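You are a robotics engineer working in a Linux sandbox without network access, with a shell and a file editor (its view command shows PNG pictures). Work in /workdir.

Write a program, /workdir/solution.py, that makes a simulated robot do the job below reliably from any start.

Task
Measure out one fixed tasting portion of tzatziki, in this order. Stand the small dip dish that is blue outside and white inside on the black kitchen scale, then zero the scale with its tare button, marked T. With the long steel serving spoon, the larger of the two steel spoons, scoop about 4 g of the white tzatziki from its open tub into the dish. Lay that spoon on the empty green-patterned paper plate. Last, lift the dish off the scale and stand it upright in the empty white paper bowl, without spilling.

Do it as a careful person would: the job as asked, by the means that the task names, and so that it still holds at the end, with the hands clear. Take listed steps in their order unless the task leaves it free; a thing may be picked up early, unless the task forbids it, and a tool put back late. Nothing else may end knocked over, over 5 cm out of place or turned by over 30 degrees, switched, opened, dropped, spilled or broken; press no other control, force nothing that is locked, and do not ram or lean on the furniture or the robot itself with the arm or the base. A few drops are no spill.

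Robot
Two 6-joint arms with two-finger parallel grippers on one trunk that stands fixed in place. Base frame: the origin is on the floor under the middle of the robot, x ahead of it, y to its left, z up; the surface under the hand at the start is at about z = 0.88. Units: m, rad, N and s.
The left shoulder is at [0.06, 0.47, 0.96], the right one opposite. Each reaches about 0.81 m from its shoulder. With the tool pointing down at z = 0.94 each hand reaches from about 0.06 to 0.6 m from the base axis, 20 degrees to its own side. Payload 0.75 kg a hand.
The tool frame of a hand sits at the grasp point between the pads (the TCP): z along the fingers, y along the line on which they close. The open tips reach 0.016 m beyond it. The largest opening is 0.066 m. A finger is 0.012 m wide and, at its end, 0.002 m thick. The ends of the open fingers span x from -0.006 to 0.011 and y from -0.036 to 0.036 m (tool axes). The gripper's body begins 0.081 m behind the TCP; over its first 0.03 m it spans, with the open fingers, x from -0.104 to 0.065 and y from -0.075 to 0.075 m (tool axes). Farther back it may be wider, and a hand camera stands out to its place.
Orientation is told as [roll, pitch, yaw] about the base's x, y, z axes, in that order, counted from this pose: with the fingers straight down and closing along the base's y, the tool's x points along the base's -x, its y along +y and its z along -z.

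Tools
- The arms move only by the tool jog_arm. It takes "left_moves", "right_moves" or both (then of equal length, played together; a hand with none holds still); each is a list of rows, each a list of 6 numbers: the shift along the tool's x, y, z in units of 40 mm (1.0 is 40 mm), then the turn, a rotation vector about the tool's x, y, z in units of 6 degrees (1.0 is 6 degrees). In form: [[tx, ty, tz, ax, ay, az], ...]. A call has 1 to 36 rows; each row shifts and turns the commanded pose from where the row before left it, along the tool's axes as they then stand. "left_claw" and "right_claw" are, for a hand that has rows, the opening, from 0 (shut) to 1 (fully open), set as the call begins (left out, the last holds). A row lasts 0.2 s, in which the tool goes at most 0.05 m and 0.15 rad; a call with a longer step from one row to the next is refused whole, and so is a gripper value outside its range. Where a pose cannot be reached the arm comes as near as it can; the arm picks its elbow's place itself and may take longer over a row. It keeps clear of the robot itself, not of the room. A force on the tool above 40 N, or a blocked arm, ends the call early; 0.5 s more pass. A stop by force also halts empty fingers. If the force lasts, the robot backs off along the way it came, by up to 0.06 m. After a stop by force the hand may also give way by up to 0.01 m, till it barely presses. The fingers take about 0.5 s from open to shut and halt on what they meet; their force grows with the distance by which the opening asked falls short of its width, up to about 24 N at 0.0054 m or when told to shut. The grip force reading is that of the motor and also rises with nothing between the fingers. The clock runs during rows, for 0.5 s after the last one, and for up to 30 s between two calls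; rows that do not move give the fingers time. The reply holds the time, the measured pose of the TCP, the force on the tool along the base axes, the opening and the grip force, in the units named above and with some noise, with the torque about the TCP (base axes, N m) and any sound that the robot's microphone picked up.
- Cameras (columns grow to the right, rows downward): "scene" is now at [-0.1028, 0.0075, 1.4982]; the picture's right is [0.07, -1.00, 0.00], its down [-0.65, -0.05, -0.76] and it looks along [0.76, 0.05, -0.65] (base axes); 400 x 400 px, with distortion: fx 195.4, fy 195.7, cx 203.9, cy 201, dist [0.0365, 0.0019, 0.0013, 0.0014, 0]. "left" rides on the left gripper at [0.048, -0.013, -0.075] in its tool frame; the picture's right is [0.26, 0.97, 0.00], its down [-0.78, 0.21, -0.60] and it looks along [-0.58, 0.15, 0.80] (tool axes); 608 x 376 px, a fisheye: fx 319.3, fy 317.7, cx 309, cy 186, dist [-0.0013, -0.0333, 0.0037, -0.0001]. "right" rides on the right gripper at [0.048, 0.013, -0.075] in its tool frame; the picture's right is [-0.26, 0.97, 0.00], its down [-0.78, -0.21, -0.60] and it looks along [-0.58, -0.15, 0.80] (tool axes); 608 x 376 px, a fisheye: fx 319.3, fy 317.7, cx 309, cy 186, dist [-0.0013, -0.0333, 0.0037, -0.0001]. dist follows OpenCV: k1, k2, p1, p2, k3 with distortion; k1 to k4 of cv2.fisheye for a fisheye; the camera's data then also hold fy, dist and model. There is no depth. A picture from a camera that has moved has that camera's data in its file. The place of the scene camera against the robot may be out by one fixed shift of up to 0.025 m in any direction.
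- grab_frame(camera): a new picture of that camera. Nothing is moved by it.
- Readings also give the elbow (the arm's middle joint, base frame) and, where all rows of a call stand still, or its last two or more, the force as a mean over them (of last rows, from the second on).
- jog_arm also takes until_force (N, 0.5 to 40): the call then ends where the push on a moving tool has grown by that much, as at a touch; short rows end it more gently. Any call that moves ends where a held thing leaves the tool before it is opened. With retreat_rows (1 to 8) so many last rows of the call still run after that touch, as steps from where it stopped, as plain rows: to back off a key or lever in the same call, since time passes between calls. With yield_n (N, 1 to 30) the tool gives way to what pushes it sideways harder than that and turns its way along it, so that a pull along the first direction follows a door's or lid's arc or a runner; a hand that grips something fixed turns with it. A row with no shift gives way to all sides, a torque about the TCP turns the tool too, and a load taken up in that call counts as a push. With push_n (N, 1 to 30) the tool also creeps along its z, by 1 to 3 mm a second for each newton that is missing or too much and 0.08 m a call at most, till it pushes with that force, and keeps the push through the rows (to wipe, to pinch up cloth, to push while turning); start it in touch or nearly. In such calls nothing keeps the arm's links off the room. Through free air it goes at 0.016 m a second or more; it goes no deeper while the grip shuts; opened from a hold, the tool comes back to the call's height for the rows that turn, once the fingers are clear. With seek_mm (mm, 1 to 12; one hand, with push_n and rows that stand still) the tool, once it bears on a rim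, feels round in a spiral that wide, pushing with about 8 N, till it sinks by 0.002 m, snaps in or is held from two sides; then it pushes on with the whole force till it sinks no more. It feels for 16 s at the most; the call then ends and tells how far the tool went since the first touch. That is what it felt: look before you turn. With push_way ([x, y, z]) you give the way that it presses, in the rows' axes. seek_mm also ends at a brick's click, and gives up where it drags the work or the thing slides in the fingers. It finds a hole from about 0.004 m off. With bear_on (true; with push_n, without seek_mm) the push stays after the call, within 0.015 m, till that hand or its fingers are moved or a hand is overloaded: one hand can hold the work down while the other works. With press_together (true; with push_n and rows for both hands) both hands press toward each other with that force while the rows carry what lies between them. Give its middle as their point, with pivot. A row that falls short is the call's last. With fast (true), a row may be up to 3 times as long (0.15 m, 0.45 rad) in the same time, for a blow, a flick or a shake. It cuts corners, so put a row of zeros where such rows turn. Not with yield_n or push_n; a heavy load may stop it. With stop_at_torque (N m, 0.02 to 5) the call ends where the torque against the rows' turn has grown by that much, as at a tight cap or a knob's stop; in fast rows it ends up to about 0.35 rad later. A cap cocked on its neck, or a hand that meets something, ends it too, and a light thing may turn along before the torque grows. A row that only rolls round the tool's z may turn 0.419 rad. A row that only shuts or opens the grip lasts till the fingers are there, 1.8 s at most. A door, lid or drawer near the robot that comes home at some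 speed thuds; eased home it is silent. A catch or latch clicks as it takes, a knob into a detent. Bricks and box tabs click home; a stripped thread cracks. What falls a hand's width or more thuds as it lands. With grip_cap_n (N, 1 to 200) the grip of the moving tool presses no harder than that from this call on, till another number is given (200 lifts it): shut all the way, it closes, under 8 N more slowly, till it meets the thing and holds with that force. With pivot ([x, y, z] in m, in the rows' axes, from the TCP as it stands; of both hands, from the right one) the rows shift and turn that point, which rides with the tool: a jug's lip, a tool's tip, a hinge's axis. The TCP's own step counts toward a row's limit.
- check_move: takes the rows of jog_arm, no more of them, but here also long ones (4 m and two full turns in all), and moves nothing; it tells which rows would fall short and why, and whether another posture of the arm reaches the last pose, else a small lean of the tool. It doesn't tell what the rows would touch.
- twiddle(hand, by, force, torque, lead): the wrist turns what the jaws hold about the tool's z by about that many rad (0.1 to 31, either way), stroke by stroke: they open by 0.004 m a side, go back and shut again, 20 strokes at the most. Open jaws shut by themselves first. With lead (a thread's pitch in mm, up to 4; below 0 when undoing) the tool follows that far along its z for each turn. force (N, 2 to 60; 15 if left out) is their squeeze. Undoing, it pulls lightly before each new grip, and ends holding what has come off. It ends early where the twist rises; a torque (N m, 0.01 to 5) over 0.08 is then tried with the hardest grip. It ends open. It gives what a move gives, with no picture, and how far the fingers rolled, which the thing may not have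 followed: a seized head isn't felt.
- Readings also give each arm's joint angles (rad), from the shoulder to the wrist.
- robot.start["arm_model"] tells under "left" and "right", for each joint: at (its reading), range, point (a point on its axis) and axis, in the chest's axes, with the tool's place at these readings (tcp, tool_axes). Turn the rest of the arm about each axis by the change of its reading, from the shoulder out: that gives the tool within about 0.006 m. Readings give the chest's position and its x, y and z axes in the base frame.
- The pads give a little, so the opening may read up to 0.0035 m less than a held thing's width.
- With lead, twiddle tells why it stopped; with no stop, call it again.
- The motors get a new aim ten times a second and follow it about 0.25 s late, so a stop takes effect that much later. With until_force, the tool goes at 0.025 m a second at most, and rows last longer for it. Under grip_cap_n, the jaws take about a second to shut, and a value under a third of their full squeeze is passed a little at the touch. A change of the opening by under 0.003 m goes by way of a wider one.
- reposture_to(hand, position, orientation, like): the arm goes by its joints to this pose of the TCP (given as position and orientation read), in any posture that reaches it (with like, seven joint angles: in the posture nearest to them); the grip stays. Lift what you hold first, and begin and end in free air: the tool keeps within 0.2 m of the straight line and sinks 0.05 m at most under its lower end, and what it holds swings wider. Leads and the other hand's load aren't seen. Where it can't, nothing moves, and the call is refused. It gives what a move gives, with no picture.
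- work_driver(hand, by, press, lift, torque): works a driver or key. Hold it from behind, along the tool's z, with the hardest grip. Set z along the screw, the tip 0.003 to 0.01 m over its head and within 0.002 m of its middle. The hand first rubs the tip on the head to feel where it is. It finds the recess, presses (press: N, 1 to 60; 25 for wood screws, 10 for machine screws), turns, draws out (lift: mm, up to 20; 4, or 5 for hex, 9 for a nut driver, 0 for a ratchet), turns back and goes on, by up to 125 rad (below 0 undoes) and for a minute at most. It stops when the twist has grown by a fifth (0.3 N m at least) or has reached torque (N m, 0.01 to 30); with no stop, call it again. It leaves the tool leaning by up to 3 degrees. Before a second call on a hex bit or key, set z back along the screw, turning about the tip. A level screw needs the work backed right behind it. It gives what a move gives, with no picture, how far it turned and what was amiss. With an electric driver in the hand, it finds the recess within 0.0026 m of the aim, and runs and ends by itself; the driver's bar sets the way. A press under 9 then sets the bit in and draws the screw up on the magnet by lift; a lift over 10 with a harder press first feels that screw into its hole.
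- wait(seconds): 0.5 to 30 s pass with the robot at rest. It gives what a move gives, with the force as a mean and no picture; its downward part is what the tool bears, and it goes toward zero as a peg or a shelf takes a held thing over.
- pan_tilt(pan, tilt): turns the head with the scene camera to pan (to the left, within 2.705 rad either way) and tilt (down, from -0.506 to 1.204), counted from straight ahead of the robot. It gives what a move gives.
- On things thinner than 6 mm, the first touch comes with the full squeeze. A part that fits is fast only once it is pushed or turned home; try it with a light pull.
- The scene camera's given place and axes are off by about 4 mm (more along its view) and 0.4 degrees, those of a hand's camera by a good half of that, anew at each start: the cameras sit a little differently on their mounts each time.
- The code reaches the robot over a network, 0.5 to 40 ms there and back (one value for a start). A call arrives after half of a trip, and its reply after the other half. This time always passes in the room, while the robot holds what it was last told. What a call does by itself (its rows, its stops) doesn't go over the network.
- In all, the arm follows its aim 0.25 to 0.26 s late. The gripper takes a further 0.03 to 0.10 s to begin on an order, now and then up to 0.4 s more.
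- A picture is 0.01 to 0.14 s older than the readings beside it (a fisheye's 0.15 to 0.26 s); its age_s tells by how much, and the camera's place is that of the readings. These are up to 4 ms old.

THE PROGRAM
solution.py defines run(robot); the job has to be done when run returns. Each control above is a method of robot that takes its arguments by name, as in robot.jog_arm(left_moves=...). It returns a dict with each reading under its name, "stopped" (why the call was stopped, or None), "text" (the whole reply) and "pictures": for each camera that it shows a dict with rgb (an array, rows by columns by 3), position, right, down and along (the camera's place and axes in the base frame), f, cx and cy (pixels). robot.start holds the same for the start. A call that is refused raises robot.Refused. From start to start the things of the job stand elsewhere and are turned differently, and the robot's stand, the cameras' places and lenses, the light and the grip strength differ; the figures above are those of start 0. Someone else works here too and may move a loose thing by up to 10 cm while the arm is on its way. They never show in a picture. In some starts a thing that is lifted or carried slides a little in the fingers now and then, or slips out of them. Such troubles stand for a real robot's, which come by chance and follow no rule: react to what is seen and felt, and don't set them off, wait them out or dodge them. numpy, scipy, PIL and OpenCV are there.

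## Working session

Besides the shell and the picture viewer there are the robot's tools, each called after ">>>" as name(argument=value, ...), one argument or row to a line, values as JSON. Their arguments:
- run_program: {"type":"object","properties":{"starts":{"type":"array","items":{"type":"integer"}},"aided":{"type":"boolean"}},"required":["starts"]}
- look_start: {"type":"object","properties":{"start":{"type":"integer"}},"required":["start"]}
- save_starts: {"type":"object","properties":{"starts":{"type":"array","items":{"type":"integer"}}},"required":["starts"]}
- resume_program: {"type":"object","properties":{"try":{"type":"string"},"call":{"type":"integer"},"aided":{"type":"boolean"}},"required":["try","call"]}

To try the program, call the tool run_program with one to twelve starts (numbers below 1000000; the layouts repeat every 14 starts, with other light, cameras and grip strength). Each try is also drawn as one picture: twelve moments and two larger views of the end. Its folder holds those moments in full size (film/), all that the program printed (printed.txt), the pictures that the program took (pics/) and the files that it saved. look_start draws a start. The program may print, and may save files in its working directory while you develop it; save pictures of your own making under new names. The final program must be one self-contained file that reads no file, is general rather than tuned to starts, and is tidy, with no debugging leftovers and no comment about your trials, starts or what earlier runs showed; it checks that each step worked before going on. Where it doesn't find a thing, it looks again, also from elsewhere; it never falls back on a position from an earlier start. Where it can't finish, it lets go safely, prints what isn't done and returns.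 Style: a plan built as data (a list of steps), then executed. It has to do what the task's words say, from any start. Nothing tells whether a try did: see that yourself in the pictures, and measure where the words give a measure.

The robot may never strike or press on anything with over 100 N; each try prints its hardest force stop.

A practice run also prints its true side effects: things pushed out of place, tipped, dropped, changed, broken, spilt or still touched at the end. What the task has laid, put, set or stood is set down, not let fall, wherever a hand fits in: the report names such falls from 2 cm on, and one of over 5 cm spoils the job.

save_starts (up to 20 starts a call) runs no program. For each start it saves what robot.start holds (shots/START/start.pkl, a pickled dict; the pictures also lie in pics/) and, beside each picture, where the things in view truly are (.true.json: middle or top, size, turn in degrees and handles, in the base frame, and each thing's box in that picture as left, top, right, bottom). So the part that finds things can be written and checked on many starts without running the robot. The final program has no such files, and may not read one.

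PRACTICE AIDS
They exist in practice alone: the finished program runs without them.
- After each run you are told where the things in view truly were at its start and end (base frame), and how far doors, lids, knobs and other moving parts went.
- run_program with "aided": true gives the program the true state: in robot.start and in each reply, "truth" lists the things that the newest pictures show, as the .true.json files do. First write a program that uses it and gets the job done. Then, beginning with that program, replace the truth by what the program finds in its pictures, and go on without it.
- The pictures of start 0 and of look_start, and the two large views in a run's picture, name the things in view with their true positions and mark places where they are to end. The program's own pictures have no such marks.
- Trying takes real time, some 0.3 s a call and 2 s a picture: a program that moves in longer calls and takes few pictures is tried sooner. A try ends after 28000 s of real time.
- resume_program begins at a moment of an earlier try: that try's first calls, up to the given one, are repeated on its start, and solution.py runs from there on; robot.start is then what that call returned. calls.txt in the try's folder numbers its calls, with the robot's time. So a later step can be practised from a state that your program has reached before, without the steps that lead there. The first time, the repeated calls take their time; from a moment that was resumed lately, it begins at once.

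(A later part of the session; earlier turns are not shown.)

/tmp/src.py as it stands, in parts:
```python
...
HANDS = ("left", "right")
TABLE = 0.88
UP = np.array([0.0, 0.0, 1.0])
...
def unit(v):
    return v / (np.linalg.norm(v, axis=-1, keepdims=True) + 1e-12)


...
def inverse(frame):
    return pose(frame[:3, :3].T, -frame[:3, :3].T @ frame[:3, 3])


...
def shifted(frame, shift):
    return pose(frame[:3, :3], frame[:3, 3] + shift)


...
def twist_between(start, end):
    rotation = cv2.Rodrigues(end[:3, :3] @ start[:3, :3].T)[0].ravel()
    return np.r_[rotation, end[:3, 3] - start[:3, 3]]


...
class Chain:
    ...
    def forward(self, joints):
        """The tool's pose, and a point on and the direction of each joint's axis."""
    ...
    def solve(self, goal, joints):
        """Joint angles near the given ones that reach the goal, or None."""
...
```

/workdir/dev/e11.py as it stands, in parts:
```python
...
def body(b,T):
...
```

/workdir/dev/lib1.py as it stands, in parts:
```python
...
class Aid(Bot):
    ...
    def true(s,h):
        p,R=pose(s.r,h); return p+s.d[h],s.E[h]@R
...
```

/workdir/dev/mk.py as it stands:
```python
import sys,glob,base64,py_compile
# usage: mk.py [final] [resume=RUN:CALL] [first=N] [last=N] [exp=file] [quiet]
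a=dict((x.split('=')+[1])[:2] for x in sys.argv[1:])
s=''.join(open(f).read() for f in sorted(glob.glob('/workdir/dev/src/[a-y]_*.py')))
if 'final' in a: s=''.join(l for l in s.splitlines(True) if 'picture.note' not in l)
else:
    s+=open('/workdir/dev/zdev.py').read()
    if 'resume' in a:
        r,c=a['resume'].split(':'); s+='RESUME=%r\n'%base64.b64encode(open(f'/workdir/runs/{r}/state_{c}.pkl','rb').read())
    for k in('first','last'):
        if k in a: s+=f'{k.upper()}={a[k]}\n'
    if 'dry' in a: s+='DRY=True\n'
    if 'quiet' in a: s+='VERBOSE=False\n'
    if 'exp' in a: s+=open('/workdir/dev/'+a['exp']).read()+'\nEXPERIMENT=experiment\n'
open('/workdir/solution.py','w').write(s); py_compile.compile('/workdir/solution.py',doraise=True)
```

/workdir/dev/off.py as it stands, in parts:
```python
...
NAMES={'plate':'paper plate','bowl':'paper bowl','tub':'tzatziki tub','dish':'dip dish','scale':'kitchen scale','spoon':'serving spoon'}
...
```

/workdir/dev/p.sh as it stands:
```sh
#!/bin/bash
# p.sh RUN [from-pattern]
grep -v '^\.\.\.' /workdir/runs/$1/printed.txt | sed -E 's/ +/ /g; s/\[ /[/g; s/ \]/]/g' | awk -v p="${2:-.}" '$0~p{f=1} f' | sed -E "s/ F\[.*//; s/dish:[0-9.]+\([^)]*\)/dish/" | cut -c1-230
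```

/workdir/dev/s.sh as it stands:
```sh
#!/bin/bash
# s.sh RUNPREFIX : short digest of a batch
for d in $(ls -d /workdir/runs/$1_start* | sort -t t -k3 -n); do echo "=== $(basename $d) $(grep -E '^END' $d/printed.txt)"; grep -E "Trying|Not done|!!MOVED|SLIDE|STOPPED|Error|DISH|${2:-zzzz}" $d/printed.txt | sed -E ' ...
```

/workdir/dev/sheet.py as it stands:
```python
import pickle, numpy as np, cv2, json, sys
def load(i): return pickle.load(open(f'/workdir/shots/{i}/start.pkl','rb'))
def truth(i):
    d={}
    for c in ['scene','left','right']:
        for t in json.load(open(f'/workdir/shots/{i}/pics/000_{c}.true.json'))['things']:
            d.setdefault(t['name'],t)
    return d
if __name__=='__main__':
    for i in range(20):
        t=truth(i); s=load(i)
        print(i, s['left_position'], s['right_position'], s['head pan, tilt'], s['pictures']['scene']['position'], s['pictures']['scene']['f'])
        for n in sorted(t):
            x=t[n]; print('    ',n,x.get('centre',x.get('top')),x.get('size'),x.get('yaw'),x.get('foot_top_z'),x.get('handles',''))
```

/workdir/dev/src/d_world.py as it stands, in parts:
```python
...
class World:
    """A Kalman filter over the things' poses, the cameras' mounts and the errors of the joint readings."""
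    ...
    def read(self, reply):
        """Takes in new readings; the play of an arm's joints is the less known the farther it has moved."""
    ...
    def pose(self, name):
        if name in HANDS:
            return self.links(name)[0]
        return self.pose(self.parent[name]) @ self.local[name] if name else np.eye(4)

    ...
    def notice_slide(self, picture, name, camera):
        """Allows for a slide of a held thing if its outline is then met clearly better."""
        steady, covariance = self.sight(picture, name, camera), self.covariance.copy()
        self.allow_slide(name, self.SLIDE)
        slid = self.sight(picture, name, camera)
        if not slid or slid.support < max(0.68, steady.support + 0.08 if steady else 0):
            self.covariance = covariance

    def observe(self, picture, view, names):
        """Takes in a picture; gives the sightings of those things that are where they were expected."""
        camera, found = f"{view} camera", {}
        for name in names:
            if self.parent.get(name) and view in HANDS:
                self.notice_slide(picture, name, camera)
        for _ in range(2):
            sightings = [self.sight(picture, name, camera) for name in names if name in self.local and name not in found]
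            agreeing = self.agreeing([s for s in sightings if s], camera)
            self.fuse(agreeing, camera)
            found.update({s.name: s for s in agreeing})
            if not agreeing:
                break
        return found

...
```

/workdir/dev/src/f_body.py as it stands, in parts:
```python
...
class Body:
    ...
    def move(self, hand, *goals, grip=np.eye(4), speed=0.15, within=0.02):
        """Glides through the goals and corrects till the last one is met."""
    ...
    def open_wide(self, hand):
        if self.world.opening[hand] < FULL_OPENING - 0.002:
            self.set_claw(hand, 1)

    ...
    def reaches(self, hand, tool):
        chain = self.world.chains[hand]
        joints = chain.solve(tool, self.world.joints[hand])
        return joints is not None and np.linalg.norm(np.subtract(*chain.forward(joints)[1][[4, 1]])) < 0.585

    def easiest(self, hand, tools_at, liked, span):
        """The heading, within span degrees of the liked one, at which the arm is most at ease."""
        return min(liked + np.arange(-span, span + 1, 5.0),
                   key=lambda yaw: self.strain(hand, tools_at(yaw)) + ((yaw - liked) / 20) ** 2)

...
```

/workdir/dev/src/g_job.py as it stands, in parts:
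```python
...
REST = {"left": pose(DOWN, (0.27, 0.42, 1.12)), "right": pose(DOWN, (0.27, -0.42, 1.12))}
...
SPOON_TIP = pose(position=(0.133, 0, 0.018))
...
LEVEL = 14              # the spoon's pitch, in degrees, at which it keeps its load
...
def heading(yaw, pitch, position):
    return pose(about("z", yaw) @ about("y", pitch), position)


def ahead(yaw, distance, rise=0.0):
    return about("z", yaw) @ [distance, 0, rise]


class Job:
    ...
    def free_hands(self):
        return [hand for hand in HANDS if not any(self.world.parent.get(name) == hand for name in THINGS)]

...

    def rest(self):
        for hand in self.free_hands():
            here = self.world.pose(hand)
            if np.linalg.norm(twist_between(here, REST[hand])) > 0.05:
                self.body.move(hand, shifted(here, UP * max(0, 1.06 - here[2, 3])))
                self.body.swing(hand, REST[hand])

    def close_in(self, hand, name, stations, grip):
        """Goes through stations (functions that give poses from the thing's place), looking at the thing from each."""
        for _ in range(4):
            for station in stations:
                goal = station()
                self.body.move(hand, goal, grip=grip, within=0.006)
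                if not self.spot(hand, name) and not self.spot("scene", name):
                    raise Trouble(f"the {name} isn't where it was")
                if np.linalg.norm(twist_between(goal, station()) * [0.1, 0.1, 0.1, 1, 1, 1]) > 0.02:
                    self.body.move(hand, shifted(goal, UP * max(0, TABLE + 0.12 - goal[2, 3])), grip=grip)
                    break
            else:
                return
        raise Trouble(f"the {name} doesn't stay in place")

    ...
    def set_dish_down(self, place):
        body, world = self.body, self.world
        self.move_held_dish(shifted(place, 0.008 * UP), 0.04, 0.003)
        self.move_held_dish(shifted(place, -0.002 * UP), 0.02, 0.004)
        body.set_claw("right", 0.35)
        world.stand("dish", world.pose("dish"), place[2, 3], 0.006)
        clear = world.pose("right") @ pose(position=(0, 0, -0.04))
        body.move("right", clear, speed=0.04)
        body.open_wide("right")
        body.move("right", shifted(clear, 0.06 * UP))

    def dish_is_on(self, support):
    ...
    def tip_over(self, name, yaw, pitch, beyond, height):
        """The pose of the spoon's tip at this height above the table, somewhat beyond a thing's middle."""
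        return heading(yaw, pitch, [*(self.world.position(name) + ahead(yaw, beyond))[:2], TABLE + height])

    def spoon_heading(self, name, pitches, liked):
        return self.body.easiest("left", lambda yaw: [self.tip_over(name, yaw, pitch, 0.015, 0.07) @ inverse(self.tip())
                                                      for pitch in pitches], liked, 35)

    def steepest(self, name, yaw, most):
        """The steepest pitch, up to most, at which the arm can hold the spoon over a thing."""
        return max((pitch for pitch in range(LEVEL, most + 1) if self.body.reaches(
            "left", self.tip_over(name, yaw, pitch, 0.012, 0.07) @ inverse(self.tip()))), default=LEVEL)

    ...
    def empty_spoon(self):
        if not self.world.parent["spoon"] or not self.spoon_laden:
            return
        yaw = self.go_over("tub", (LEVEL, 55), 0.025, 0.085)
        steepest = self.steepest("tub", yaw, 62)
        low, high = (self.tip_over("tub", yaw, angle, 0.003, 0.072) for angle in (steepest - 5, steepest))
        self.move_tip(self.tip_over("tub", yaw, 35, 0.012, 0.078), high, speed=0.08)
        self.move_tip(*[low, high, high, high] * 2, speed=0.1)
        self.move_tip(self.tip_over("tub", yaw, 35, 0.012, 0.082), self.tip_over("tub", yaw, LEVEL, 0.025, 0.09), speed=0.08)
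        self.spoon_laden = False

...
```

```bash
cd /workdir/dev; cat > r3.py <<'E'
from off import *
import json
st=pickle.load(open('/workdir/runs/035_start1/state_91.pkl','rb')); w=World(load(1)); w.__dict__.update(pickle.loads(st['world']))
tip=w.local['spoon']@SPOON_TIP; ch=w.chains['left']; j0=w.joints['left']
def sol(P,j):
    j2=ch.solve(P@inverse(tip),j)
    if j2 is None: return None,j
    pts=ch.forward(j2)[1]; return (np.linalg.norm(pts[4]-pts[1]),np.degrees(j2[4]),np.degrees(j2[3])),j2
def row(pos,yaw,beyond,h,pitches):
    j=j0; out=[]
    for p in pitches:
        r,j=sol(heading(yaw,p,[*(pos+ahead(yaw,beyond))[:2],TABLE+h]),j); out.append(r)
    return out
L={}
for s in range(14):
    t={x['name']:x for x in json.load(open(f'/workdir/shots/{s}/pics/000_scene.true.json'))['things']}
    L[s]={k:np.array(t[n]['centre']) for k,n in NAMES.items()}
    print(s,' '.join(f"{k}({L[s][k][0]:.2f},{L[s][k][1]:.2f})" for k in L[s]))
for s in (11,):
    for n,pos in(('dish',L[s]['scale']+[.018,0,0]),('tub',L[s]['tub'])):
        print(s,n,pos)
        for yaw in (-75,-60,-45,-35,-25,-15,0):
            print('  ',yaw,' | '.join('   --        ' if r is None else '%.3f %3d %4d'%r for r in row(pos,yaw,.012,.07,(14,25,35,45,55))), '|| carry', '%.3f %3d %4d'%(row(pos,yaw,.012,.115,(14,))[0] or (0,0,0)))
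E
python3 r3.py
```

```text
0 plate(0.37,0.31) bowl(0.36,-0.29) tub(0.54,0.03) dish(0.32,-0.06) scale(0.53,-0.15) spoon(0.36,0.13)
1 plate(0.37,0.42) bowl(0.31,-0.29) tub(0.50,0.02) dish(0.30,-0.03) scale(0.48,-0.15) spoon(0.32,0.13)
2 plate(0.38,0.31) bowl(0.31,-0.34) tub(0.54,0.03) dish(0.29,-0.06) scale(0.48,-0.20) spoon(0.32,0.08)
3 plate(0.40,0.37) bowl(0.31,-0.24) tub(0.51,0.07) dish(0.27,0.04) scale(0.48,-0.10) spoon(0.32,0.18)
4 plate(0.36,0.42) bowl(0.31,-0.29) tub(0.54,0.07) dish(0.27,-0.02) scale(0.48,-0.15) spoon(0.32,0.13)
5 plate(0.37,0.34) bowl(0.31,-0.29) tub(0.55,0.07) dish(0.29,-0.12) scale(0.48,-0.15) spoon(0.32,0.13)
6 plate(0.35,0.31) bowl(0.31,-0.34) tub(0.56,-0.00) dish(0.28,-0.18) scale(0.48,-0.20) spoon(0.32,0.08)
7 plate(0.35,0.29) bowl(0.31,-0.34) tub(0.53,0.02) dish(0.28,-0.11) scale(0.48,-0.20) spoon(0.32,0.08)
8 plate(0.35,0.34) bowl(0.31,-0.34) tub(0.48,0.00) dish(0.26,-0.09) scale(0.48,-0.20) spoon(0.32,0.08)
9 plate(0.39,0.37) bowl(0.36,-0.29) tub(0.59,0.09) dish(0.32,-0.08) scale(0.53,-0.15) spoon(0.36,0.13)
10 plate(0.50,0.35) bowl(0.46,-0.34) tub(0.63,0.00) dish(0.44,-0.07) scale(0.63,-0.20) spoon(0.47,0.08)
11 plate(0.37,0.28) bowl(0.31,-0.39) tub(0.56,-0.08) dish(0.28,-0.21) scale(0.48,-0.25) spoon(0.32,0.03)
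12 plate(0.38,0.40) bowl(0.31,-0.24) tub(0.53,0.14) dish(0.28,-0.06) scale(0.48,-0.10) spoon(0.32,0.18)
13 plate(0.41,0.32) bowl(0.31,-0.29) tub(0.52,0.03) dish(0.31,-0.09) scale(0.48,-0.15) spoon(0.32,0.13)
11 dish [ 0.5  -0.25  0.89]
   -75    --         |    --         | 0.536 -36 -136 | 0.600 -64 -158 |    --         || carry 0.000   0    0
   -60    --         |    --         | 0.512  22    3 | 0.582  52    1 |    --         || carry 0.000   0    0
   -45 0.437  37 -130 | 0.476  25  -87 | 0.530  34  -41 | 0.596  61  -20 |    --         || carry 0.446  33 -122
   -35 0.482  47 -107 | 0.515  42  -77 | 0.563  49  -48 |    --         |    --         || carry 0.490  46 -101
   -25 0.543  59  -91 | 0.570  59  -70 |    --         |    --         |    --         || carry 0.550  59  -87
   -15    --         |    --         |    --         |    --         |    --         || carry 0.000   0    0
   0    --         |    --         |    --         |    --         |    --         || carry 0.000   0    0
11 tub [ 0.56 -0.08  0.91]
   -75    --         |    --         | 0.489 -50 -120 | 0.547 -61 -141 |    --         || carry 0.000   0    0
   -60    --         |    --         | 0.436 -26 -128 | 0.506 -44 -156 | 0.581 -70 -167 || carry 0.000   0    0
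   -45 0.313  40 -169 | 0.359  12 -148 | 0.422  15  -20 | 0.496  39   -6 | 0.573  66   -3 || carry 0.325  31 -166
   -35 0.336  45 -136 | 0.379  27 -103 | 0.438  28  -53 | 0.507  45  -25 | 0.582  71  -14 || carry 0.347  39 -129
   -25 0.384  54 -112 | 0.420  43  -88 | 0.471  44  -59 | 0.533  56  -36 | 0.601  82  -22 || carry 0.394  52 -107
   -15 0.447  64  -97 | 0.476  58  -79 | 0.517  60  -59 | 0.569  70  -41 |    --         || carry 0.456  64  -93
   0 0.556  81  -83 | 0.574  80  -70 | 0.602  87  -58 |    --         |    --         || carry 0.563  82  -82
```

```bash
cd /workdir/dev; python3 - <<'E'
import re
def sub(f,a,b):
    s=open('src/'+f).read(); assert s.count(a)==1,(f,a,s.count(a)); open('src/'+f,'w').write(s.replace(a,b))
sub('f_body.py','''    def easiest(self''','''    def within_reach(self, hand, goal, grip=np.eye(4)):
        """The goal, drawn toward the shoulder as far as the arm's length demands."""
        inward = unit((self.world.chains[hand].points[0] - goal[:3, 3]) * [1, 1, 0])
        nearer = (shifted(goal, distance * inward) for distance in np.arange(0, 0.15, 0.01))
        return next((place for place in nearer if self.reaches(hand, place @ inverse(grip))), goal)

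    def easiest(self''')
sub('g_job.py','''                self.body.move(hand, goal, grip=grip, within=0.006)
''','''                self.body.move(hand, self.body.within_reach(hand, goal, grip), grip=grip, within=0.006)
''')
sub('g_job.py','''                    self.body.move(hand, shifted(goal, UP * max(0, TABLE + 0.12 - goal[2, 3])), grip=grip)
''','''                    self.rise(hand, TABLE + 0.12)
''')
sub('g_job.py','''    def rest(self):
        for hand in self.free_hands():
            here = self.world.pose(hand)
            if np.linalg.norm(twist_between(here, REST[hand])) > 0.05:
                self.body.move(hand, shifted(here, UP * max(0, 1.06 - here[2, 3])))
''','''    def rise(self, hand, height):
        here = self.world.pose(hand)
        if here[2, 3] < height:
            self.body.move(hand, self.body.within_reach(hand, shifted(here, UP * (height - here[2, 3]))))

    def rest(self):
        for hand in self.free_hands():
            if np.linalg.norm(twist_between(self.world.pose(hand), REST[hand])) > 0.05:
                self.rise(hand, 1.06)
''')
sub('g_job.py','''        clear = world.pose("right") @ pose(position=(0, 0, -0.04))
        body.move("right", clear, speed=0.04)
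        body.open_wide("right")
        body.move("right", shifted(clear, 0.06 * UP))
''','''        body.move("right", world.pose("right") @ pose(position=(0, 0, -0.04)), speed=0.04)
        self.rise("right", TABLE + 0.13)
        body.open_wide("right")
''')
sub('g_job.py','''        return self.body.easiest("left", lambda yaw: [self.tip_over(name, yaw, pitch, 0.015, 0.07) @ inverse(self.tip())
                                                      for pitch in pitches], liked, 35)
''','''        return self.body.easiest("left", lambda yaw: [self.tip_over(name, yaw, pitch, 0.015, 0.07) @ inverse(self.tip())
                                                      for pitch in np.linspace(*pitches, 5)], liked, 35)
''')
sub('g_job.py','''(LEVEL, 55), 0.025, 0.085)''','''(LEVEL, 52), 0.025, 0.085)''')
sub('d_world.py','''        for name in names:
            if self.parent.get(name) and view in HANDS:
                self.notice_slide(picture, name, camera)
''','''        names = [name for name in names if name in self.local and not (self.parent[name] and view == "scene")]
        for name in names:
            if self.parent[name] == view:
                self.notice_slide(picture, name, camera)
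''')
sub('d_world.py','for name in names if name in self.local and name not in found]','for name in names if name not in found]')
E
cat >> r3.py <<'E'
class B(Body):
    def __init__(s): s.world=w
class J(Job):
    def __init__(s): s.body=B(); s.world=w
j=J()
for s in range(14):
    out=[]
    for n,pos,pp in(('dish',L[s]['scale']+[.018,0,0],(14,38)),('tub',L[s]['tub'],(28,14)),('tub',L[s]['tub'],(14,35)),('tub',L[s]['tub'],(14,52))):
        w.local[n]=pose(position=[*pos[:2],TABLE]); yaw=j.spoon_heading(n,pp,-20); r=[x for x in row(pos,yaw,.012,.07,np.linspace(*pp,8)) if x]
        out.append(f'{n} yaw{yaw:.0f} q5min{min(x[1] for x in r):.0f} st{j.steepest(n,yaw,62)}')
    print(s,' | '.join(out))
E
python3 r3.py | tail -14
```

```text
0 dish yaw-30 q5min40 st47 | tub yaw-20 q5min47 st62 | tub yaw-20 q5min46 st62 | tub yaw-20 q5min46 st62
1 dish yaw-25 q5min53 st47 | tub yaw-20 q5min55 st62 | tub yaw-20 q5min53 st62 | tub yaw-20 q5min53 st62
2 dish yaw-35 q5min40 st45 | tub yaw-20 q5min48 st62 | tub yaw-20 q5min47 st62 | tub yaw-20 q5min47 st62
3 dish yaw-20 q5min59 st50 | tub yaw-20 q5min51 st62 | tub yaw-20 q5min49 st62 | tub yaw-20 q5min49 st62
4 dish yaw-25 q5min53 st47 | tub yaw-20 q5min46 st62 | tub yaw-20 q5min44 st62 | tub yaw-20 q5min45 st62
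5 dish yaw-25 q5min53 st47 | tub yaw-20 q5min43 st62 | tub yaw-20 q5min42 st62 | tub yaw-20 q5min42 st62
6 dish yaw-35 q5min40 st45 | tub yaw-20 q5min46 st58 | tub yaw-20 q5min46 st58 | tub yaw-25 q5min38 st59
7 dish yaw-35 q5min40 st45 | tub yaw-20 q5min50 st62 | tub yaw-20 q5min49 st62 | tub yaw-20 q5min49 st62
8 dish yaw-35 q5min40 st45 | tub yaw-20 q5min58 st62 | tub yaw-20 q5min57 st62 | tub yaw-20 q5min57 st62
9 dish yaw-30 q5min40 st47 | tub yaw-20 q5min36 st62 | tub yaw-15 q5min43 st62 | tub yaw-15 q5min44 st62
10 dish yaw-35 q5min25 st36 | tub yaw-20 q5min38 st53 | tub yaw-20 q5min37 st53 | tub yaw-20 q5min37 st53
11 dish yaw-40 q5min34 st41 | tub yaw-20 q5min51 st50 | tub yaw-20 q5min51 st50 | tub yaw-30 q5min34 st54
12 dish yaw-20 q5min59 st50 | tub yaw-10 q5min60 st62 | tub yaw-10 q5min57 st62 | tub yaw-10 q5min57 st62
13 dish yaw-25 q5min53 st47 | tub yaw-20 q5min50 st62 | tub yaw-20 q5min49 st62 | tub yaw-20 q5min49 st62
```

```bash
cd /workdir/dev; python3 mk.py
```

```text
(no output)
```

>>> run_program(
  starts=[4,5,6,7,10,11],
  aided=true,
)

```text
start 4: the program ran to its end; ended at 241 s after 183 calls; force stops 0; side effects: spare bowl was pushed out of place; picture: runs/039_start4/film.png
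truly, at the start (base frame, m): dip dish middle [0.265, -0.018, 0.895], turned -133.0 degrees; kitchen scale pan top [0.498, -0.15, 0.898], turned -90.0 degrees; kitchen scale tare button middle [0.394, -0.205, 0.899], slid to -0.0 (shut 0.0, open 0.002); serving spoon middle [0.315, 0.133, 0.89], turned 0.0 degrees; tzatziki tub middle [0.535, 0.073, 0.914], turned 0.0 degrees; paper plate middle [0.36, 0.418, 0.891], turned -116.0 degrees; paper bowl middle [0.31, -0.29, 0.901], turned -90.0 degrees; kitchen scale middle [0.48, -0.15, 0.889], turned -90.0 degrees
truly, at the end (base frame, m): dip dish middle [0.246, -0.328, 0.897], turned -150.0 degrees; kitchen scale pan top [0.498, -0.15, 0.898], turned -90.0 degrees; kitchen scale tare button middle [0.394, -0.205, 0.899], slid to -0.0 (shut 0.0, open 0.002); serving spoon middle [0.335, 0.404, 0.903], turned 38.0 degrees; tzatziki tub middle [0.535, 0.073, 0.914], turned 0.0 degrees; paper plate middle [0.369, 0.424, 0.891], turned -114.0 degrees; paper bowl middle [0.244, -0.329, 0.901], turned -100.0 degrees; kitchen scale middle [0.48, -0.15, 0.889], turned -90.0 degrees
truly, parts that move: kitchen scale tare button slides from 0 (shut) to 2 (open) mm: -0 at the start, -0 to 2 on the way, -0 at the end
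 0.8, -11.6]
    m c178 right n1 to[ 184.5 -310.8 1010. ] miss[-0.7 -0.5  1.1][ 0.1 -0.1 -0.1] w23.1 F[1.9, 1.2, -10.1]
  !!MOVED paper bowl [ 239. -327.  901.] [ 5. -2.  0.] -100.0
  L63 c180 t234 right bowl:0.96 tub:0.78 dish:1.00([-0.4 -0.8  0. ] tilt0/0) scale:0.71
    m c181 left n1 to[ 270.  420. 1120.] miss[-0.9 -0.1 -0.7][-0.1  0.1  0.3] w20.0 F[-8.7, 3.2, -12.3]
    m c182 right n1 to[ 182.4 -309.5 1060. ] miss[-0.  -0.3 -1.7][-0.1 -0.   0.4] w66.0 F[1.4, 1.9, -8.1]
    m c183 right n1 to[ 270. -420. 1120.] miss[ 3.9 -3.1 -4.4][ 0.8  0.7 -0.4] w66.0 F[-9.0, -1.8, -11.1]
END real 858
.........................................................................................................................................................................................................................................................................................................................................................................................................................................................................................................................................................................................................................................................................................................................................................................................................................................................................................................................................................................................................................................................................................................................................................................................................................................................................................................................................................................................................................................................................................................................................................................................................................................................................................................................................................................................................................................................................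...................................................................................................

start 5: the program ran to its end; ended at 230 s after 165 calls; force stops 0; side effects: none; picture: runs/039_start5/film.png
truly, at the start (base frame, m): dip dish middle [0.288, -0.125, 0.895], turned 168.0 degrees; kitchen scale pan top [0.498, -0.15, 0.898], turned -90.0 degrees; kitchen scale tare button middle [0.394, -0.205, 0.899], slid to -0.0 (shut 0.0, open 0.002); serving spoon middle [0.315, 0.133, 0.89], turned 0.0 degrees; tzatziki tub middle [0.552, 0.069, 0.914], turned -179.0 degrees; paper plate middle [0.366, 0.341, 0.891], turned -87.0 degrees; paper bowl middle [0.31, -0.29, 0.901], turned -90.0 degrees; kitchen scale middle [0.48, -0.15, 0.889], turned -90.0 degrees
truly, at the end (base frame, m): dip dish middle [0.301, -0.289, 0.897], turned 168.0 degrees; kitchen scale pan top [0.498, -0.15, 0.898], turned -90.0 degrees; kitchen scale tare button middle [0.394, -0.205, 0.899], slid to -0.0 (shut 0.0, open 0.002); serving spoon middle [0.339, 0.329, 0.903], turned 27.0 degrees; tzatziki tub middle [0.552, 0.069, 0.914], turned -179.0 degrees; paper plate middle [0.375, 0.346, 0.891], turned -86.0 degrees; paper bowl middle [0.301, -0.289, 0.901], turned -89.0 degrees; kitchen scale middle [0.48, -0.15, 0.889], turned -90.0 degrees
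truly, parts that move: kitchen scale tare button slides from 0 (shut) to 2 (open) mm: -0 at the start, -0 to 2 on the way, -0 at the end
, 8.4]
    m c160 right n1 to[ 244.2 -286.2  945.7] miss[-1.3 -2.3 -0.8][ 0.5  0.1 -0.3] w23.3 F[3.4, 0.8, -10.5]
    m c161 right n1 to[ 243.  -288.5 1010. ] miss[-0.9  1.8  0.3][0.2 0.2 0.2] w23.3 F[2.0, 1.1, -10.7]
  !!MOVED paper bowl [ 310. -290.  901.] [-9.  1.  0.] -89.0
  L55 c163 t224 right plate:1.00 [bowl 0.5] tub:0.98 dish:1.00([-1.4 -1.3  1.4] tilt0/0) scale:0.66
    m c164 right n1 to[ 241.4 -287.7 1060. ] miss[-0.7 -0.3 -1.2][-0.   0.1  0.1] w66.0 F[0.9, 2.6, -8.6]
    m c165 right n1 to[ 270. -420. 1120.] miss[ 1.8 -0.9 -1.1][0.2 0.6 0.2] w66.0 F[-8.5, 0.0, -8.3]
END real 843
...............................................................................................................................................................................................................................................................................................................................................................................................................................................................................................................................................................................................................................................................................................................................................................................................................................................................................................................................................................................................................................................................................................................................................................................................................................................................................................................................................................................................................................................................................................................................................................................................................................................................................................................................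.............................................................................................................................................................................................................................................

start 6: the program ran to its end; ended at 228 s after 163 calls; force stops 0; side effects: none; picture: runs/039_start6/film.png
truly, at the start (base frame, m): dip dish middle [0.284, -0.179, 0.895], turned 81.0 degrees; kitchen scale pan top [0.498, -0.2, 0.898], turned -90.0 degrees; kitchen scale tare button middle [0.394, -0.255, 0.899], slid to -0.0 (shut 0.0, open 0.002); serving spoon middle [0.315, 0.083, 0.89], turned 0.0 degrees; tzatziki tub middle [0.559, -0.001, 0.914], turned 76.0 degrees; paper plate middle [0.352, 0.306, 0.891], turned -4.0 degrees; paper bowl middle [0.31, -0.34, 0.901], turned -90.0 degrees; kitchen scale middle [0.48, -0.2, 0.889], turned -90.0 degrees
truly, at the end (base frame, m): dip dish middle [0.318, -0.358, 0.897], turned 77.0 degrees; kitchen scale pan top [0.498, -0.2, 0.898], turned -90.0 degrees; serving spoon middle [0.325, 0.29, 0.903], turned 30.0 degrees; tzatziki tub middle [0.559, -0.001, 0.914], turned 76.0 degrees; paper plate middle [0.357, 0.309, 0.891], turned -5.0 degrees; paper bowl middle [0.319, -0.357, 0.901], turned -89.0 degrees; kitchen scale middle [0.48, -0.2, 0.889], turned -90.0 degrees
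truly, parts that move: kitchen scale tare button slides from 0 (shut) to 2 (open) mm: -0 at the start, -0 to 2 on the way, -0 at the end
 -5.0, 14.1]
    m c158 right n1 to[ 267.7 -353.5  944.6] miss[-4.2 -1.5 -7.1][-0.4  1.1 -0.1] w23.0 F[2.9, 1.1, -9.5]
    m c159 right n1 to[ 263.5 -354.9 1010. ] miss[-0.1  0.6  0.1][0.1 0.4 0.5] w23.0 F[1.1, 2.2, -7.6]
  !!MOVED paper bowl [ 334. -360.  901.] [-15.   3.   0.] -89.0
  L59 c161 t222 right [bowl 0.6] tub:0.90 dish:1.00([ 0.2  1.8 -0.3] tilt0/0) scale:0.65
    m c162 right n1 to[ 264.5 -353.8 1060. ] miss[-0.7 -0.2 -0.9][ 0.1  0.2 -0.1] w65.9 F[2.7, 0.1, -8.3]
    m c163 right n1 to[ 270. -420. 1120.] miss[-0.2 -0.1 -3.5][-0.5  0.9 -0. ] w65.9 F[-8.4, -1.1, -9.2]
END real 894
...............................................................................................................................................................................................................................................................................................................................................................................................................................................................................................................................................................................................................................................................................................................................................................................................................................................................................................................................................................................................................................................................................................................................................................................................................................................................................................................................................................................................................................................................................................................................................................................................................................................................................................................................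.............................................................................................................................................................................................................................................

start 7: the program ran to its end; ended at 225 s after 167 calls; force stops 0; side effects: none; picture: runs/039_start7/film.png
truly, at the start (base frame, m): dip dish middle [0.28, -0.113, 0.895], turned -45.0 degrees; kitchen scale pan top [0.498, -0.2, 0.898], turned -90.0 degrees; kitchen scale tare button middle [0.394, -0.255, 0.899], slid to -0.0 (shut 0.0, open 0.002); serving spoon middle [0.315, 0.083, 0.89], turned 0.0 degrees; tzatziki tub middle [0.525, 0.02, 0.914], turned 0.0 degrees; paper plate middle [0.352, 0.29, 0.891], turned 162.0 degrees; paper bowl middle [0.31, -0.34, 0.901], turned -90.0 degrees; kitchen scale middle [0.48, -0.2, 0.889], turned -90.0 degrees
truly, at the end (base frame, m): dip dish middle [0.293, -0.347, 0.897], turned -69.0 degrees; kitchen scale pan top [0.498, -0.2, 0.898], turned -90.0 degrees; serving spoon middle [0.323, 0.275, 0.903], turned 30.0 degrees; tzatziki tub middle [0.525, 0.02, 0.914], turned 0.0 degrees; paper plate middle [0.358, 0.294, 0.891], turned 162.0 degrees; paper bowl middle [0.294, -0.338, 0.901], turned -87.0 degrees; kitchen scale middle [0.48, -0.2, 0.889], turned -90.0 degrees
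truly, parts that move: kitchen scale tare button slides from 0 (shut) to 2 (open) mm: -0 at the start, -0 to 2 on the way, -0 at the end
3]
    m c162 right n1 to[ 247.  -331.   942.4] miss[ -5.6  -4.4 -11.1][-1.6  1.7 -0.4] w23.8 F[2.5, -0.4, -11.2]
    m c163 right n1 to[ 241.5 -335.4 1010. ] miss[ 0.8  1.1 -0.7][-0.1  0.1  0.1] w23.8 F[1.8, 1.7, -7.7]
  !!MOVED paper bowl [ 310. -340.  901.] [-16.   2.   0.] -87.0
  L56 c165 t220 right [bowl 0.6] tub:0.84 dish:1.00([-0.1 -0.7 -0.3] tilt0/0) scale:0.72
    m c166 right n1 to[ 241.3 -334.6 1060. ] miss[ 0.5 -0.6 -0.2][-0.  -0.1 -0.4] w66.1 F[2.1, -0.2, -9.9]
    m c167 right n1 to[ 270. -420. 1120.] miss[ 2.8  2.  -1.2][-0.4  0.3  0.1] w66.1 F[-8.5, -0.6, -9.7]
END real 1044
...............................................................................................................................................................................................................................................................................................................................................................................................................................................................................................................................................................................................................................................................................................................................................................................................................................................................................................................................................................................................................................................................................................................................................................................................................................................................................................................................................................................................................................................................................................................................................................................................................................................................................................................................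.............................................................................................................................................................................................................................................

start 10: the program ran to its end; ended at 258 s after 189 calls; force stops 0; side effects: none; picture: runs/039_start10/film.png
truly, at the start (base frame, m): dip dish middle [0.438, -0.074, 0.895], turned 104.0 degrees; kitchen scale pan top [0.648, -0.2, 0.898], turned -90.0 degrees; kitchen scale tare button middle [0.544, -0.255, 0.899], slid to -0.0 (shut 0.0, open 0.002); serving spoon middle [0.465, 0.083, 0.89], turned 0.0 degrees; tzatziki tub middle [0.63, 0.0, 0.914], turned -90.0 degrees; paper plate middle [0.501, 0.346, 0.891], turned -44.0 degrees; paper bowl middle [0.46, -0.34, 0.901], turned -90.0 degrees; kitchen scale middle [0.63, -0.2, 0.889], turned -90.0 degrees
truly, at the end (base frame, m): dip dish middle [0.451, -0.339, 0.897], turned 111.0 degrees; kitchen scale pan top [0.648, -0.2, 0.898], turned -90.0 degrees; serving spoon middle [0.469, 0.325, 0.903], turned 26.0 degrees; tzatziki tub middle [0.63, 0.0, 0.914], turned -90.0 degrees; paper plate middle [0.508, 0.347, 0.891], turned -46.0 degrees; paper bowl middle [0.451, -0.34, 0.901], turned -89.0 degrees
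truly, parts that move: kitchen scale tare button slides from 0 (shut) to 2 (open) mm: -0 at the start, -0 to 1.4 on the way, -0 at the end
1.8, 9.9]
    m c184 right n1 to[ 402.1 -338.1  946.6] miss[-1.1 -2.  -2.7][-0.2  0.5 -0.4] w23.2 F[-0.6, -1.2, -10.0]
    m c185 right n1 to[ 401.  -340.1 1010. ] miss[-0.9 -0.2 -0.4][-0.1  0.1  0.2] w23.2 F[0.4, 0.9, -9.9]
  !!MOVED paper bowl [ 460. -340.  901.] [-9.  0.  0.] -89.0
  L59 c187 t252 right [bowl 0.6] tub:0.95 dish:1.00([-0.4 -1.   1.3] tilt0/0) scale:0.73
    m c188 right n1 to[ 400.9 -340.3 1060. ] miss[-0.6 -0.7  2.5][ 0.2 -0.3 -0.3] w66.1 F[0.8, -1.2, -8.3]
    m c189 right n1 to[ 270. -420. 1120.] miss[ 1.2 -1.6 -2.5][ 0.3 -0.1 -0.1] w66.1 F[2.6, 1.3, -6.6]
END real 1015
.............................................................................................................................................................................................................................................................................................................................................................................................................................................................................................................................................................................................................................................................................................................................................................................................................................................................................................................................................................................................................................................................................................................................................................................................................................................................................................................................................................................................................................................................................................................................................................................................................................................................................................................................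...............................................................................................................................................................................................................................................

start 11: the program ran to its end; ended at 217 s after 156 calls; force stops 0; side effects: none; picture: runs/039_start11/film.png
truly, at the start (base frame, m): dip dish middle [0.283, -0.212, 0.895], turned 88.0 degrees; kitchen scale pan top [0.498, -0.25, 0.898], turned -90.0 degrees; kitchen scale tare button middle [0.394, -0.305, 0.899], slid to -0.0 (shut 0.0, open 0.002); serving spoon middle [0.315, 0.033, 0.89], turned 0.0 degrees; tzatziki tub middle [0.559, -0.077, 0.914], turned 178.0 degrees; paper plate middle [0.37, 0.277, 0.891], turned 17.0 degrees; paper bowl middle [0.31, -0.39, 0.901], turned -90.0 degrees; kitchen scale middle [0.48, -0.25, 0.889], turned -90.0 degrees; tzatziki tub lid middle [0.7, 0.0, 0.885], turned -90.0 degrees
truly, at the end (base frame, m): dip dish middle [0.299, -0.385, 0.897], turned 93.0 degrees; kitchen scale pan top [0.498, -0.25, 0.898], turned -90.0 degrees; serving spoon middle [0.343, 0.266, 0.903], turned 31.0 degrees; tzatziki tub middle [0.559, -0.077, 0.914], turned 178.0 degrees; paper plate middle [0.377, 0.282, 0.891], turned 16.0 degrees; paper bowl middle [0.302, -0.386, 0.901], turned -87.0 degrees; kitchen scale middle [0.48, -0.25, 0.889], turned -90.0 degrees
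truly, parts that move: kitchen scale tare button slides from 0 (shut) to 2 (open) mm: -0 at the start, -0 to 2 on the way, -0 at the end
, -5.9, 10.1]
    m c151 right n1 to[ 249.  -376.8  944.4] miss[-0.7 -0.8 -2.8][-0.4  0.2 -0.1] w23.1 F[4.3, 2.4, -9.9]
    m c152 right n1 to[ 248.3 -377.6 1010. ] miss[-1.7 -0.2  0.8][ 0.6 -0.2  0.2] w23.1 F[4.1, 1.9, -8.8]
  !!MOVED paper bowl [ 310. -390.  901.] [-8.  4.  0.] -87.0
  L52 c154 t211 right [bowl 0.6] tub:0.93 dish:1.00([ 1.3 -2.3  0.5] tilt0/0) scale:0.69
    m c155 right n1 to[ 245.8 -378.4 1060. ] miss[-0.1  1.8 -1.3][-0.2  0.1  0. ] w66.0 F[0.6, -2.3, -8.1]
    m c156 right n1 to[ 270. -420. 1120.] miss[ 3.3 -1.3  0.3][0.3 0.2 0. ] w66.0 F[-9.1, -1.3, -9.6]
END real 1006
...............................................................................................................................................................................................................................................................................................................................................................................................................................................................................................................................................................................................................................................................................................................................................................................................................................................................................................................................................................................................................................................................................................................................................................................................................................................................................................................................................................................................................................................................................................................................................................................................................................................................................................................................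.............................................................................................................................................................................................................................................
```

```bash
cd /workdir/dev; cat > d.sh <<'E'
#!/bin/bash
# d.sh RUNPREFIX : dosing digest
for d in $(ls -d /workdir/runs/$1_start* | sort -t t -k3 -n); do echo "$(basename $d): $(awk '/checkpoint (scoop|drain|pour|empty_spoon|lay_spoon)/{printf "%s@%s ",$3,$5} /^  display/{printf "%s ",$2} /^Trying|^Not done/{printf "<%s> ",$0}' $d/printed.txt)"; done
E
chmod +x d.sh; ./d.sh 039; ./s.sh 039
```

```text
039_start4: <Trying to find the things: the left arm can't reach there.> <Trying to find the things: the left arm can't reach there.> 0 0 scoop@84 drain@96 pour@98 0 0 0 2 2 3 4 empty_spoon@126 lay_spoon@133 
039_start5: <Trying to stand the dish on the scale: the dish isn't in the fingers.> 0 0 scoop@78 drain@89 pour@91 0 2 3 5 empty_spoon@113 lay_spoon@119 
039_start6: <Trying to find the things: the left arm fell short.> 0 0 scoop@75 drain@86 pour@88 0 0 0 0 2 4 4 empty_spoon@114 lay_spoon@120 
039_start7: 0 0 scoop@70 drain@82 pour@84 0 0 0 0 0 2 3 4 empty_spoon@112 lay_spoon@118 
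039_start10: 0 0 scoop@75 drain@86 pour@88 0 0 0 2 3 3 drain@114 pour@116 3 4 5 empty_spoon@138 lay_spoon@145 
039_start11: 0 0 scoop@66 drain@77 pour@79 0 0 2 2 4 4 empty_spoon@103 lay_spoon@110 
=== 039_start4 END real 858
Trying to find the things: the left arm can't reach there.
Trying to find the things: the left arm can't reach there.
 !!MOVED paper plate [360. 418. 891.] [9. 6. 0.] -114.0
 !!MOVED paper bowl [310. -290. 901.] [-71. -37. 0.] -99.0
 !!MOVED paper bowl [239. -327. 901.] [5. -2. 0.] -100.0
=== 039_start5 END real 843
Trying to stand the dish on the scale: the dish isn't in the fingers.
 !!MOVED paper plate [366. 341. 891.] [9. 5. 0.] -86.0
 !!MOVED paper bowl [310. -290. 901.] [-9. 1. 0.] -89.0
=== 039_start6 END real 894
Trying to find the things: the left arm fell short.
 !!MOVED paper bowl [310. -340. 901.] [24. -20. 0.] -90.0
 !!MOVED paper plate [352. 306. 891.] [5. 3. 0.] -5.0
 !!MOVED paper bowl [334. -360. 901.] [-15. 3. 0.] -89.0
=== 039_start7 END real 1044
 !!MOVED dip dish [280. -113. 895.] [34. -65. 0.] -51.0
 !!MOVED dip dish [314. -178. 895.] [3. -6. 0.] -51.0
 !!MOVED paper plate [352. 290. 891.] [6. 4. 0.] 162.0
 !!MOVED paper bowl [310. -340. 901.] [-16. 2. 0.] -87.0
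=== 039_start10 END real 1015
 SLIDE spoon left camera
 SLIDE spoon left camera
 !!MOVED paper plate [501. 346. 891.] [7. 1. 0.] -46.0
 !!MOVED paper bowl [460. -340. 901.] [-9. 0. 0.] -89.0
=== 039_start11 END real 1006
 SLIDE spoon left camera
 SLIDE spoon left camera
 SLIDE spoon left camera
 !!MOVED paper plate [370. 277. 891.] [7. 5. 0.] 16.0
 SLIDE dish right camera
 !!MOVED paper bowl [310. -390. 901.] [-8. 4. 0.] -87.0
```

```bash
cd /workdir/dev; ./p.sh 039_start4 | head -34; echo; ./p.sh 039_start4 "checkpoint lay_spoon" | sed -n '/checkpoint move_dish/,$p' | cut -c1-150
```

```text
## checkpoint survey call 0 t 0.0 real 0
 m c1 left n1 to[270. 420. 1120.] miss[-0. 2.1 -0.1][-0.6 -0.3 0.1] w66.0
 m c2 right n1 to[270. -420. 1120.] miss[-0.8 -1.7 0.8][0.6 -0.1 0.1] w66.0
 L0 c3 t6 scene 
 SEARCH scene plate (array([346.1, 403.2, 880.]), '')
 SEARCH scene bowl (array([296.9, -301.5, 880.]), '')
 SEARCH scene tub False
 SEARCH scene dish (array([252.1, -31.4, 880.]), '')
 SEARCH scene scale (array([465.6, -162.1, 880.]), '')
 SEARCH scene spoon (array([298. , 120.1, 880.]), '')
 L1 c4 t6 scene plate:1.00 bowl:1.00 dish scale:0.85 spoon:0.73(tip[-3.3 0.3 0.5] yaw0.5 pitch0.0/0)
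 SEARCH scene tub False
 m c5 left n1 to[360. 300. 1130.] miss[-1.7 -3.1 -3.7][0.2 1. 0.2] w66.0
 L2 c6 t12 left plate:1.00
 SEARCH left tub False
Trying to find the things: the left arm can't reach there.
 m c8 left n1 to[270. 420. 1120.] miss[0.6 2.1 2.7][-0.6 -1.3 -0.2] w66.0
## checkpoint survey call 8 t 15.5 real 34
 L3 c9 t16 scene plate:1.00 bowl:1.00 dish scale:0.85 spoon:0.71(tip[-3.5 0.7 0.5] yaw0.5 pitch0.0/0)
 SEARCH scene tub False
 L4 c10 t16 scene plate:1.00 bowl:1.00 dish scale:0.85 spoon:0.72(tip[-3.7 0.6 0.5] yaw0.5 pitch0.0/0)
 SEARCH scene tub False
 m c11 left n1 to[360. 300. 1130.] miss[-1.5 -2.7 -4.8][0.8 0.7 0.1] w66.0
 L5 c12 t18 left plate:1.00
 SEARCH left tub False
Trying to find the things: the left arm can't reach there.
 m c14 left n1 to[270. 420. 1120.] miss[0.1 1.5 3.1][-0.3 -0.5 -0.2] w66.0
## checkpoint survey call 14 t 21.6 real 47
 L6 c15 t22 scene plate:1.00 bowl:1.00 dish scale:0.85 spoon:0.71(tip[-3.9 0.7 0.5] yaw0.6 pitch0.0/0)
 SEARCH scene tub False
 L7 c16 t22 scene plate:1.00 bowl:1.00 dish scale:0.85 spoon:0.71(tip[-3.9 0.7 0.4] yaw0.6 pitch0.0/0)
 SEARCH scene tub False
 m c17 left n1 to[360. 300. 1130.] miss[-0.9 -3. -4.6][0.4 0.4 0.1] w66.0
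 L8 c18 t24 left plate:1.00

## checkpoint move_dish call 150 t 200.4 real 728
 L54 c151 t200 scene plate:1.00 bowl:1.00 tub:0.78 dish scale:0.88 spoon:0.82(tip[-0.8 -2.7 -0.7] yaw0.0 pitch6.1/6)
 L55 c152 t200 scene plate:1.00 bowl:1.00 tub:0.75 dish scale:0.86 spoon:0.81(tip[-0.6 -2.5 -1.1] yaw0.0 pitch6.2/6)
 m c154 right n2 to[442.3 -151.8 1035.1] miss[0.4 1.2 -3.6][-0.1 0.5 0.2] w65.8
 L56 c155 t205 right plate:1.00 tub:0.97 dish scale:0.90 spoon:0.87(tip[0.6 -1.3 -3.8] yaw0.0 pitch7.0/6)
 m c156 right n1 to[441.9 -151.6 957.] miss[0.8 -0.8 5.3][0.3 -0.4 -0.1] w65.8
 L57 c157 t207 right tub:0.99 dish scale:0.88
 m c159 right n1 to[443.1 -151.7 953.2] miss[-1.3 1.1 0.2][0.3 -0. 0.1] w29.8
 m c160 right n1 to[451.3 -151.7 926.4] miss[-0.9 -0.1 -1.4][-0.4 -0.1 0.3] w29.8
 m c163 right n2 to[451. -148.8 947.2] miss[0.5 0.8 1.5][0.3 -0.1 0.2] w9.0
 L58 c164 t215 right dish scale:0.60
 m c165 right n1 to[491.4 -151.4 942.] miss[0.7 -0.3 1.8][0.3 -0. -0.1] w9.0
 m c167 right n2 to[304.7 -289.3 942.] miss[-2.7 -1.7 -3.6][-0.5 0.5 -0.5] w3.2
 !!MOVED paper bowl [310. -290. 901.] [-71. -37. 0.] -99.0
 L59 c168 t221 right [bowl 0.3] dish
 L60 c169 t221 scene plate:0.99 [bowl 0.8] tub:0.76 [dish 0.6]([-0.8 -1.9 -0.3] tilt6/8) scale:0.91 spoon:0.81(tip[0.7 -1.2 -3.8] yaw0.0 pitch7.0/6)
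 SEARCH scene bowl (array([235.5, -327.5, 880.]), array([-69.2, -38.2, -0.6]))
 m c170 right n1 to[301.3 -291.8 942.] miss[0.4 0.7 0.][0.3 -0.1 0.2] w3.1
 m c171 right n1 to[235.5 -327.5 942.] miss[1.8 1. 4.1][0.4 -0.6 0.] w3.2
 L61 c172 t225 right [bowl 0.3] dish
 L62 c173 t225 scene plate:1.00 bowl:0.71 tub:0.76 [dish 0.6]([1.7 -1. -1.3] tilt2/3) scale:0.91 spoon:0.81(tip[0.9 -1.2 -3.8] yaw0.0 pitch7.0/6)
## checkpoint set_dish_down call 173 t 224.9 real 814
 m c174 right n1 to[235.3 -327.4 890.] miss[-0.7 0.2 -2.1][-0.1 0.3 -0.2] w3.1
 m c175 right n1 to[235.3 -327.4 880.] miss[1.3 -0.3 1.6][-0.3 -0.2 0.1] w3.1
 m c177 right n1 to[186.9 -309.9 952.8] miss[-2.4 -0.9 -0.5][-0.1 0.1 0.3] w23.1
 m c178 right n1 to[184.5 -310.8 1010.] miss[-0.7 -0.5 1.1][0.1 -0.1 -0.1] w23.1
 !!MOVED paper bowl [239. -327. 901.] [5. -2. 0.] -100.0
 L63 c180 t234 right bowl:0.96 tub:0.78 dish scale:0.71
 m c181 left n1 to[270. 420. 1120.] miss[-0.9 -0.1 -0.7][-0.1 0.1 0.3] w20.0
 m c182 right n1 to[182.4 -309.5 1060.] miss[-0. -0.3 -1.7][-0.1 -0. 0.4] w66.0
 m c183 right n1 to[270. -420. 1120.] miss[3.9 -3.1 -4.4][0.8 0.7 -0.4] w66.0
END real 858
```

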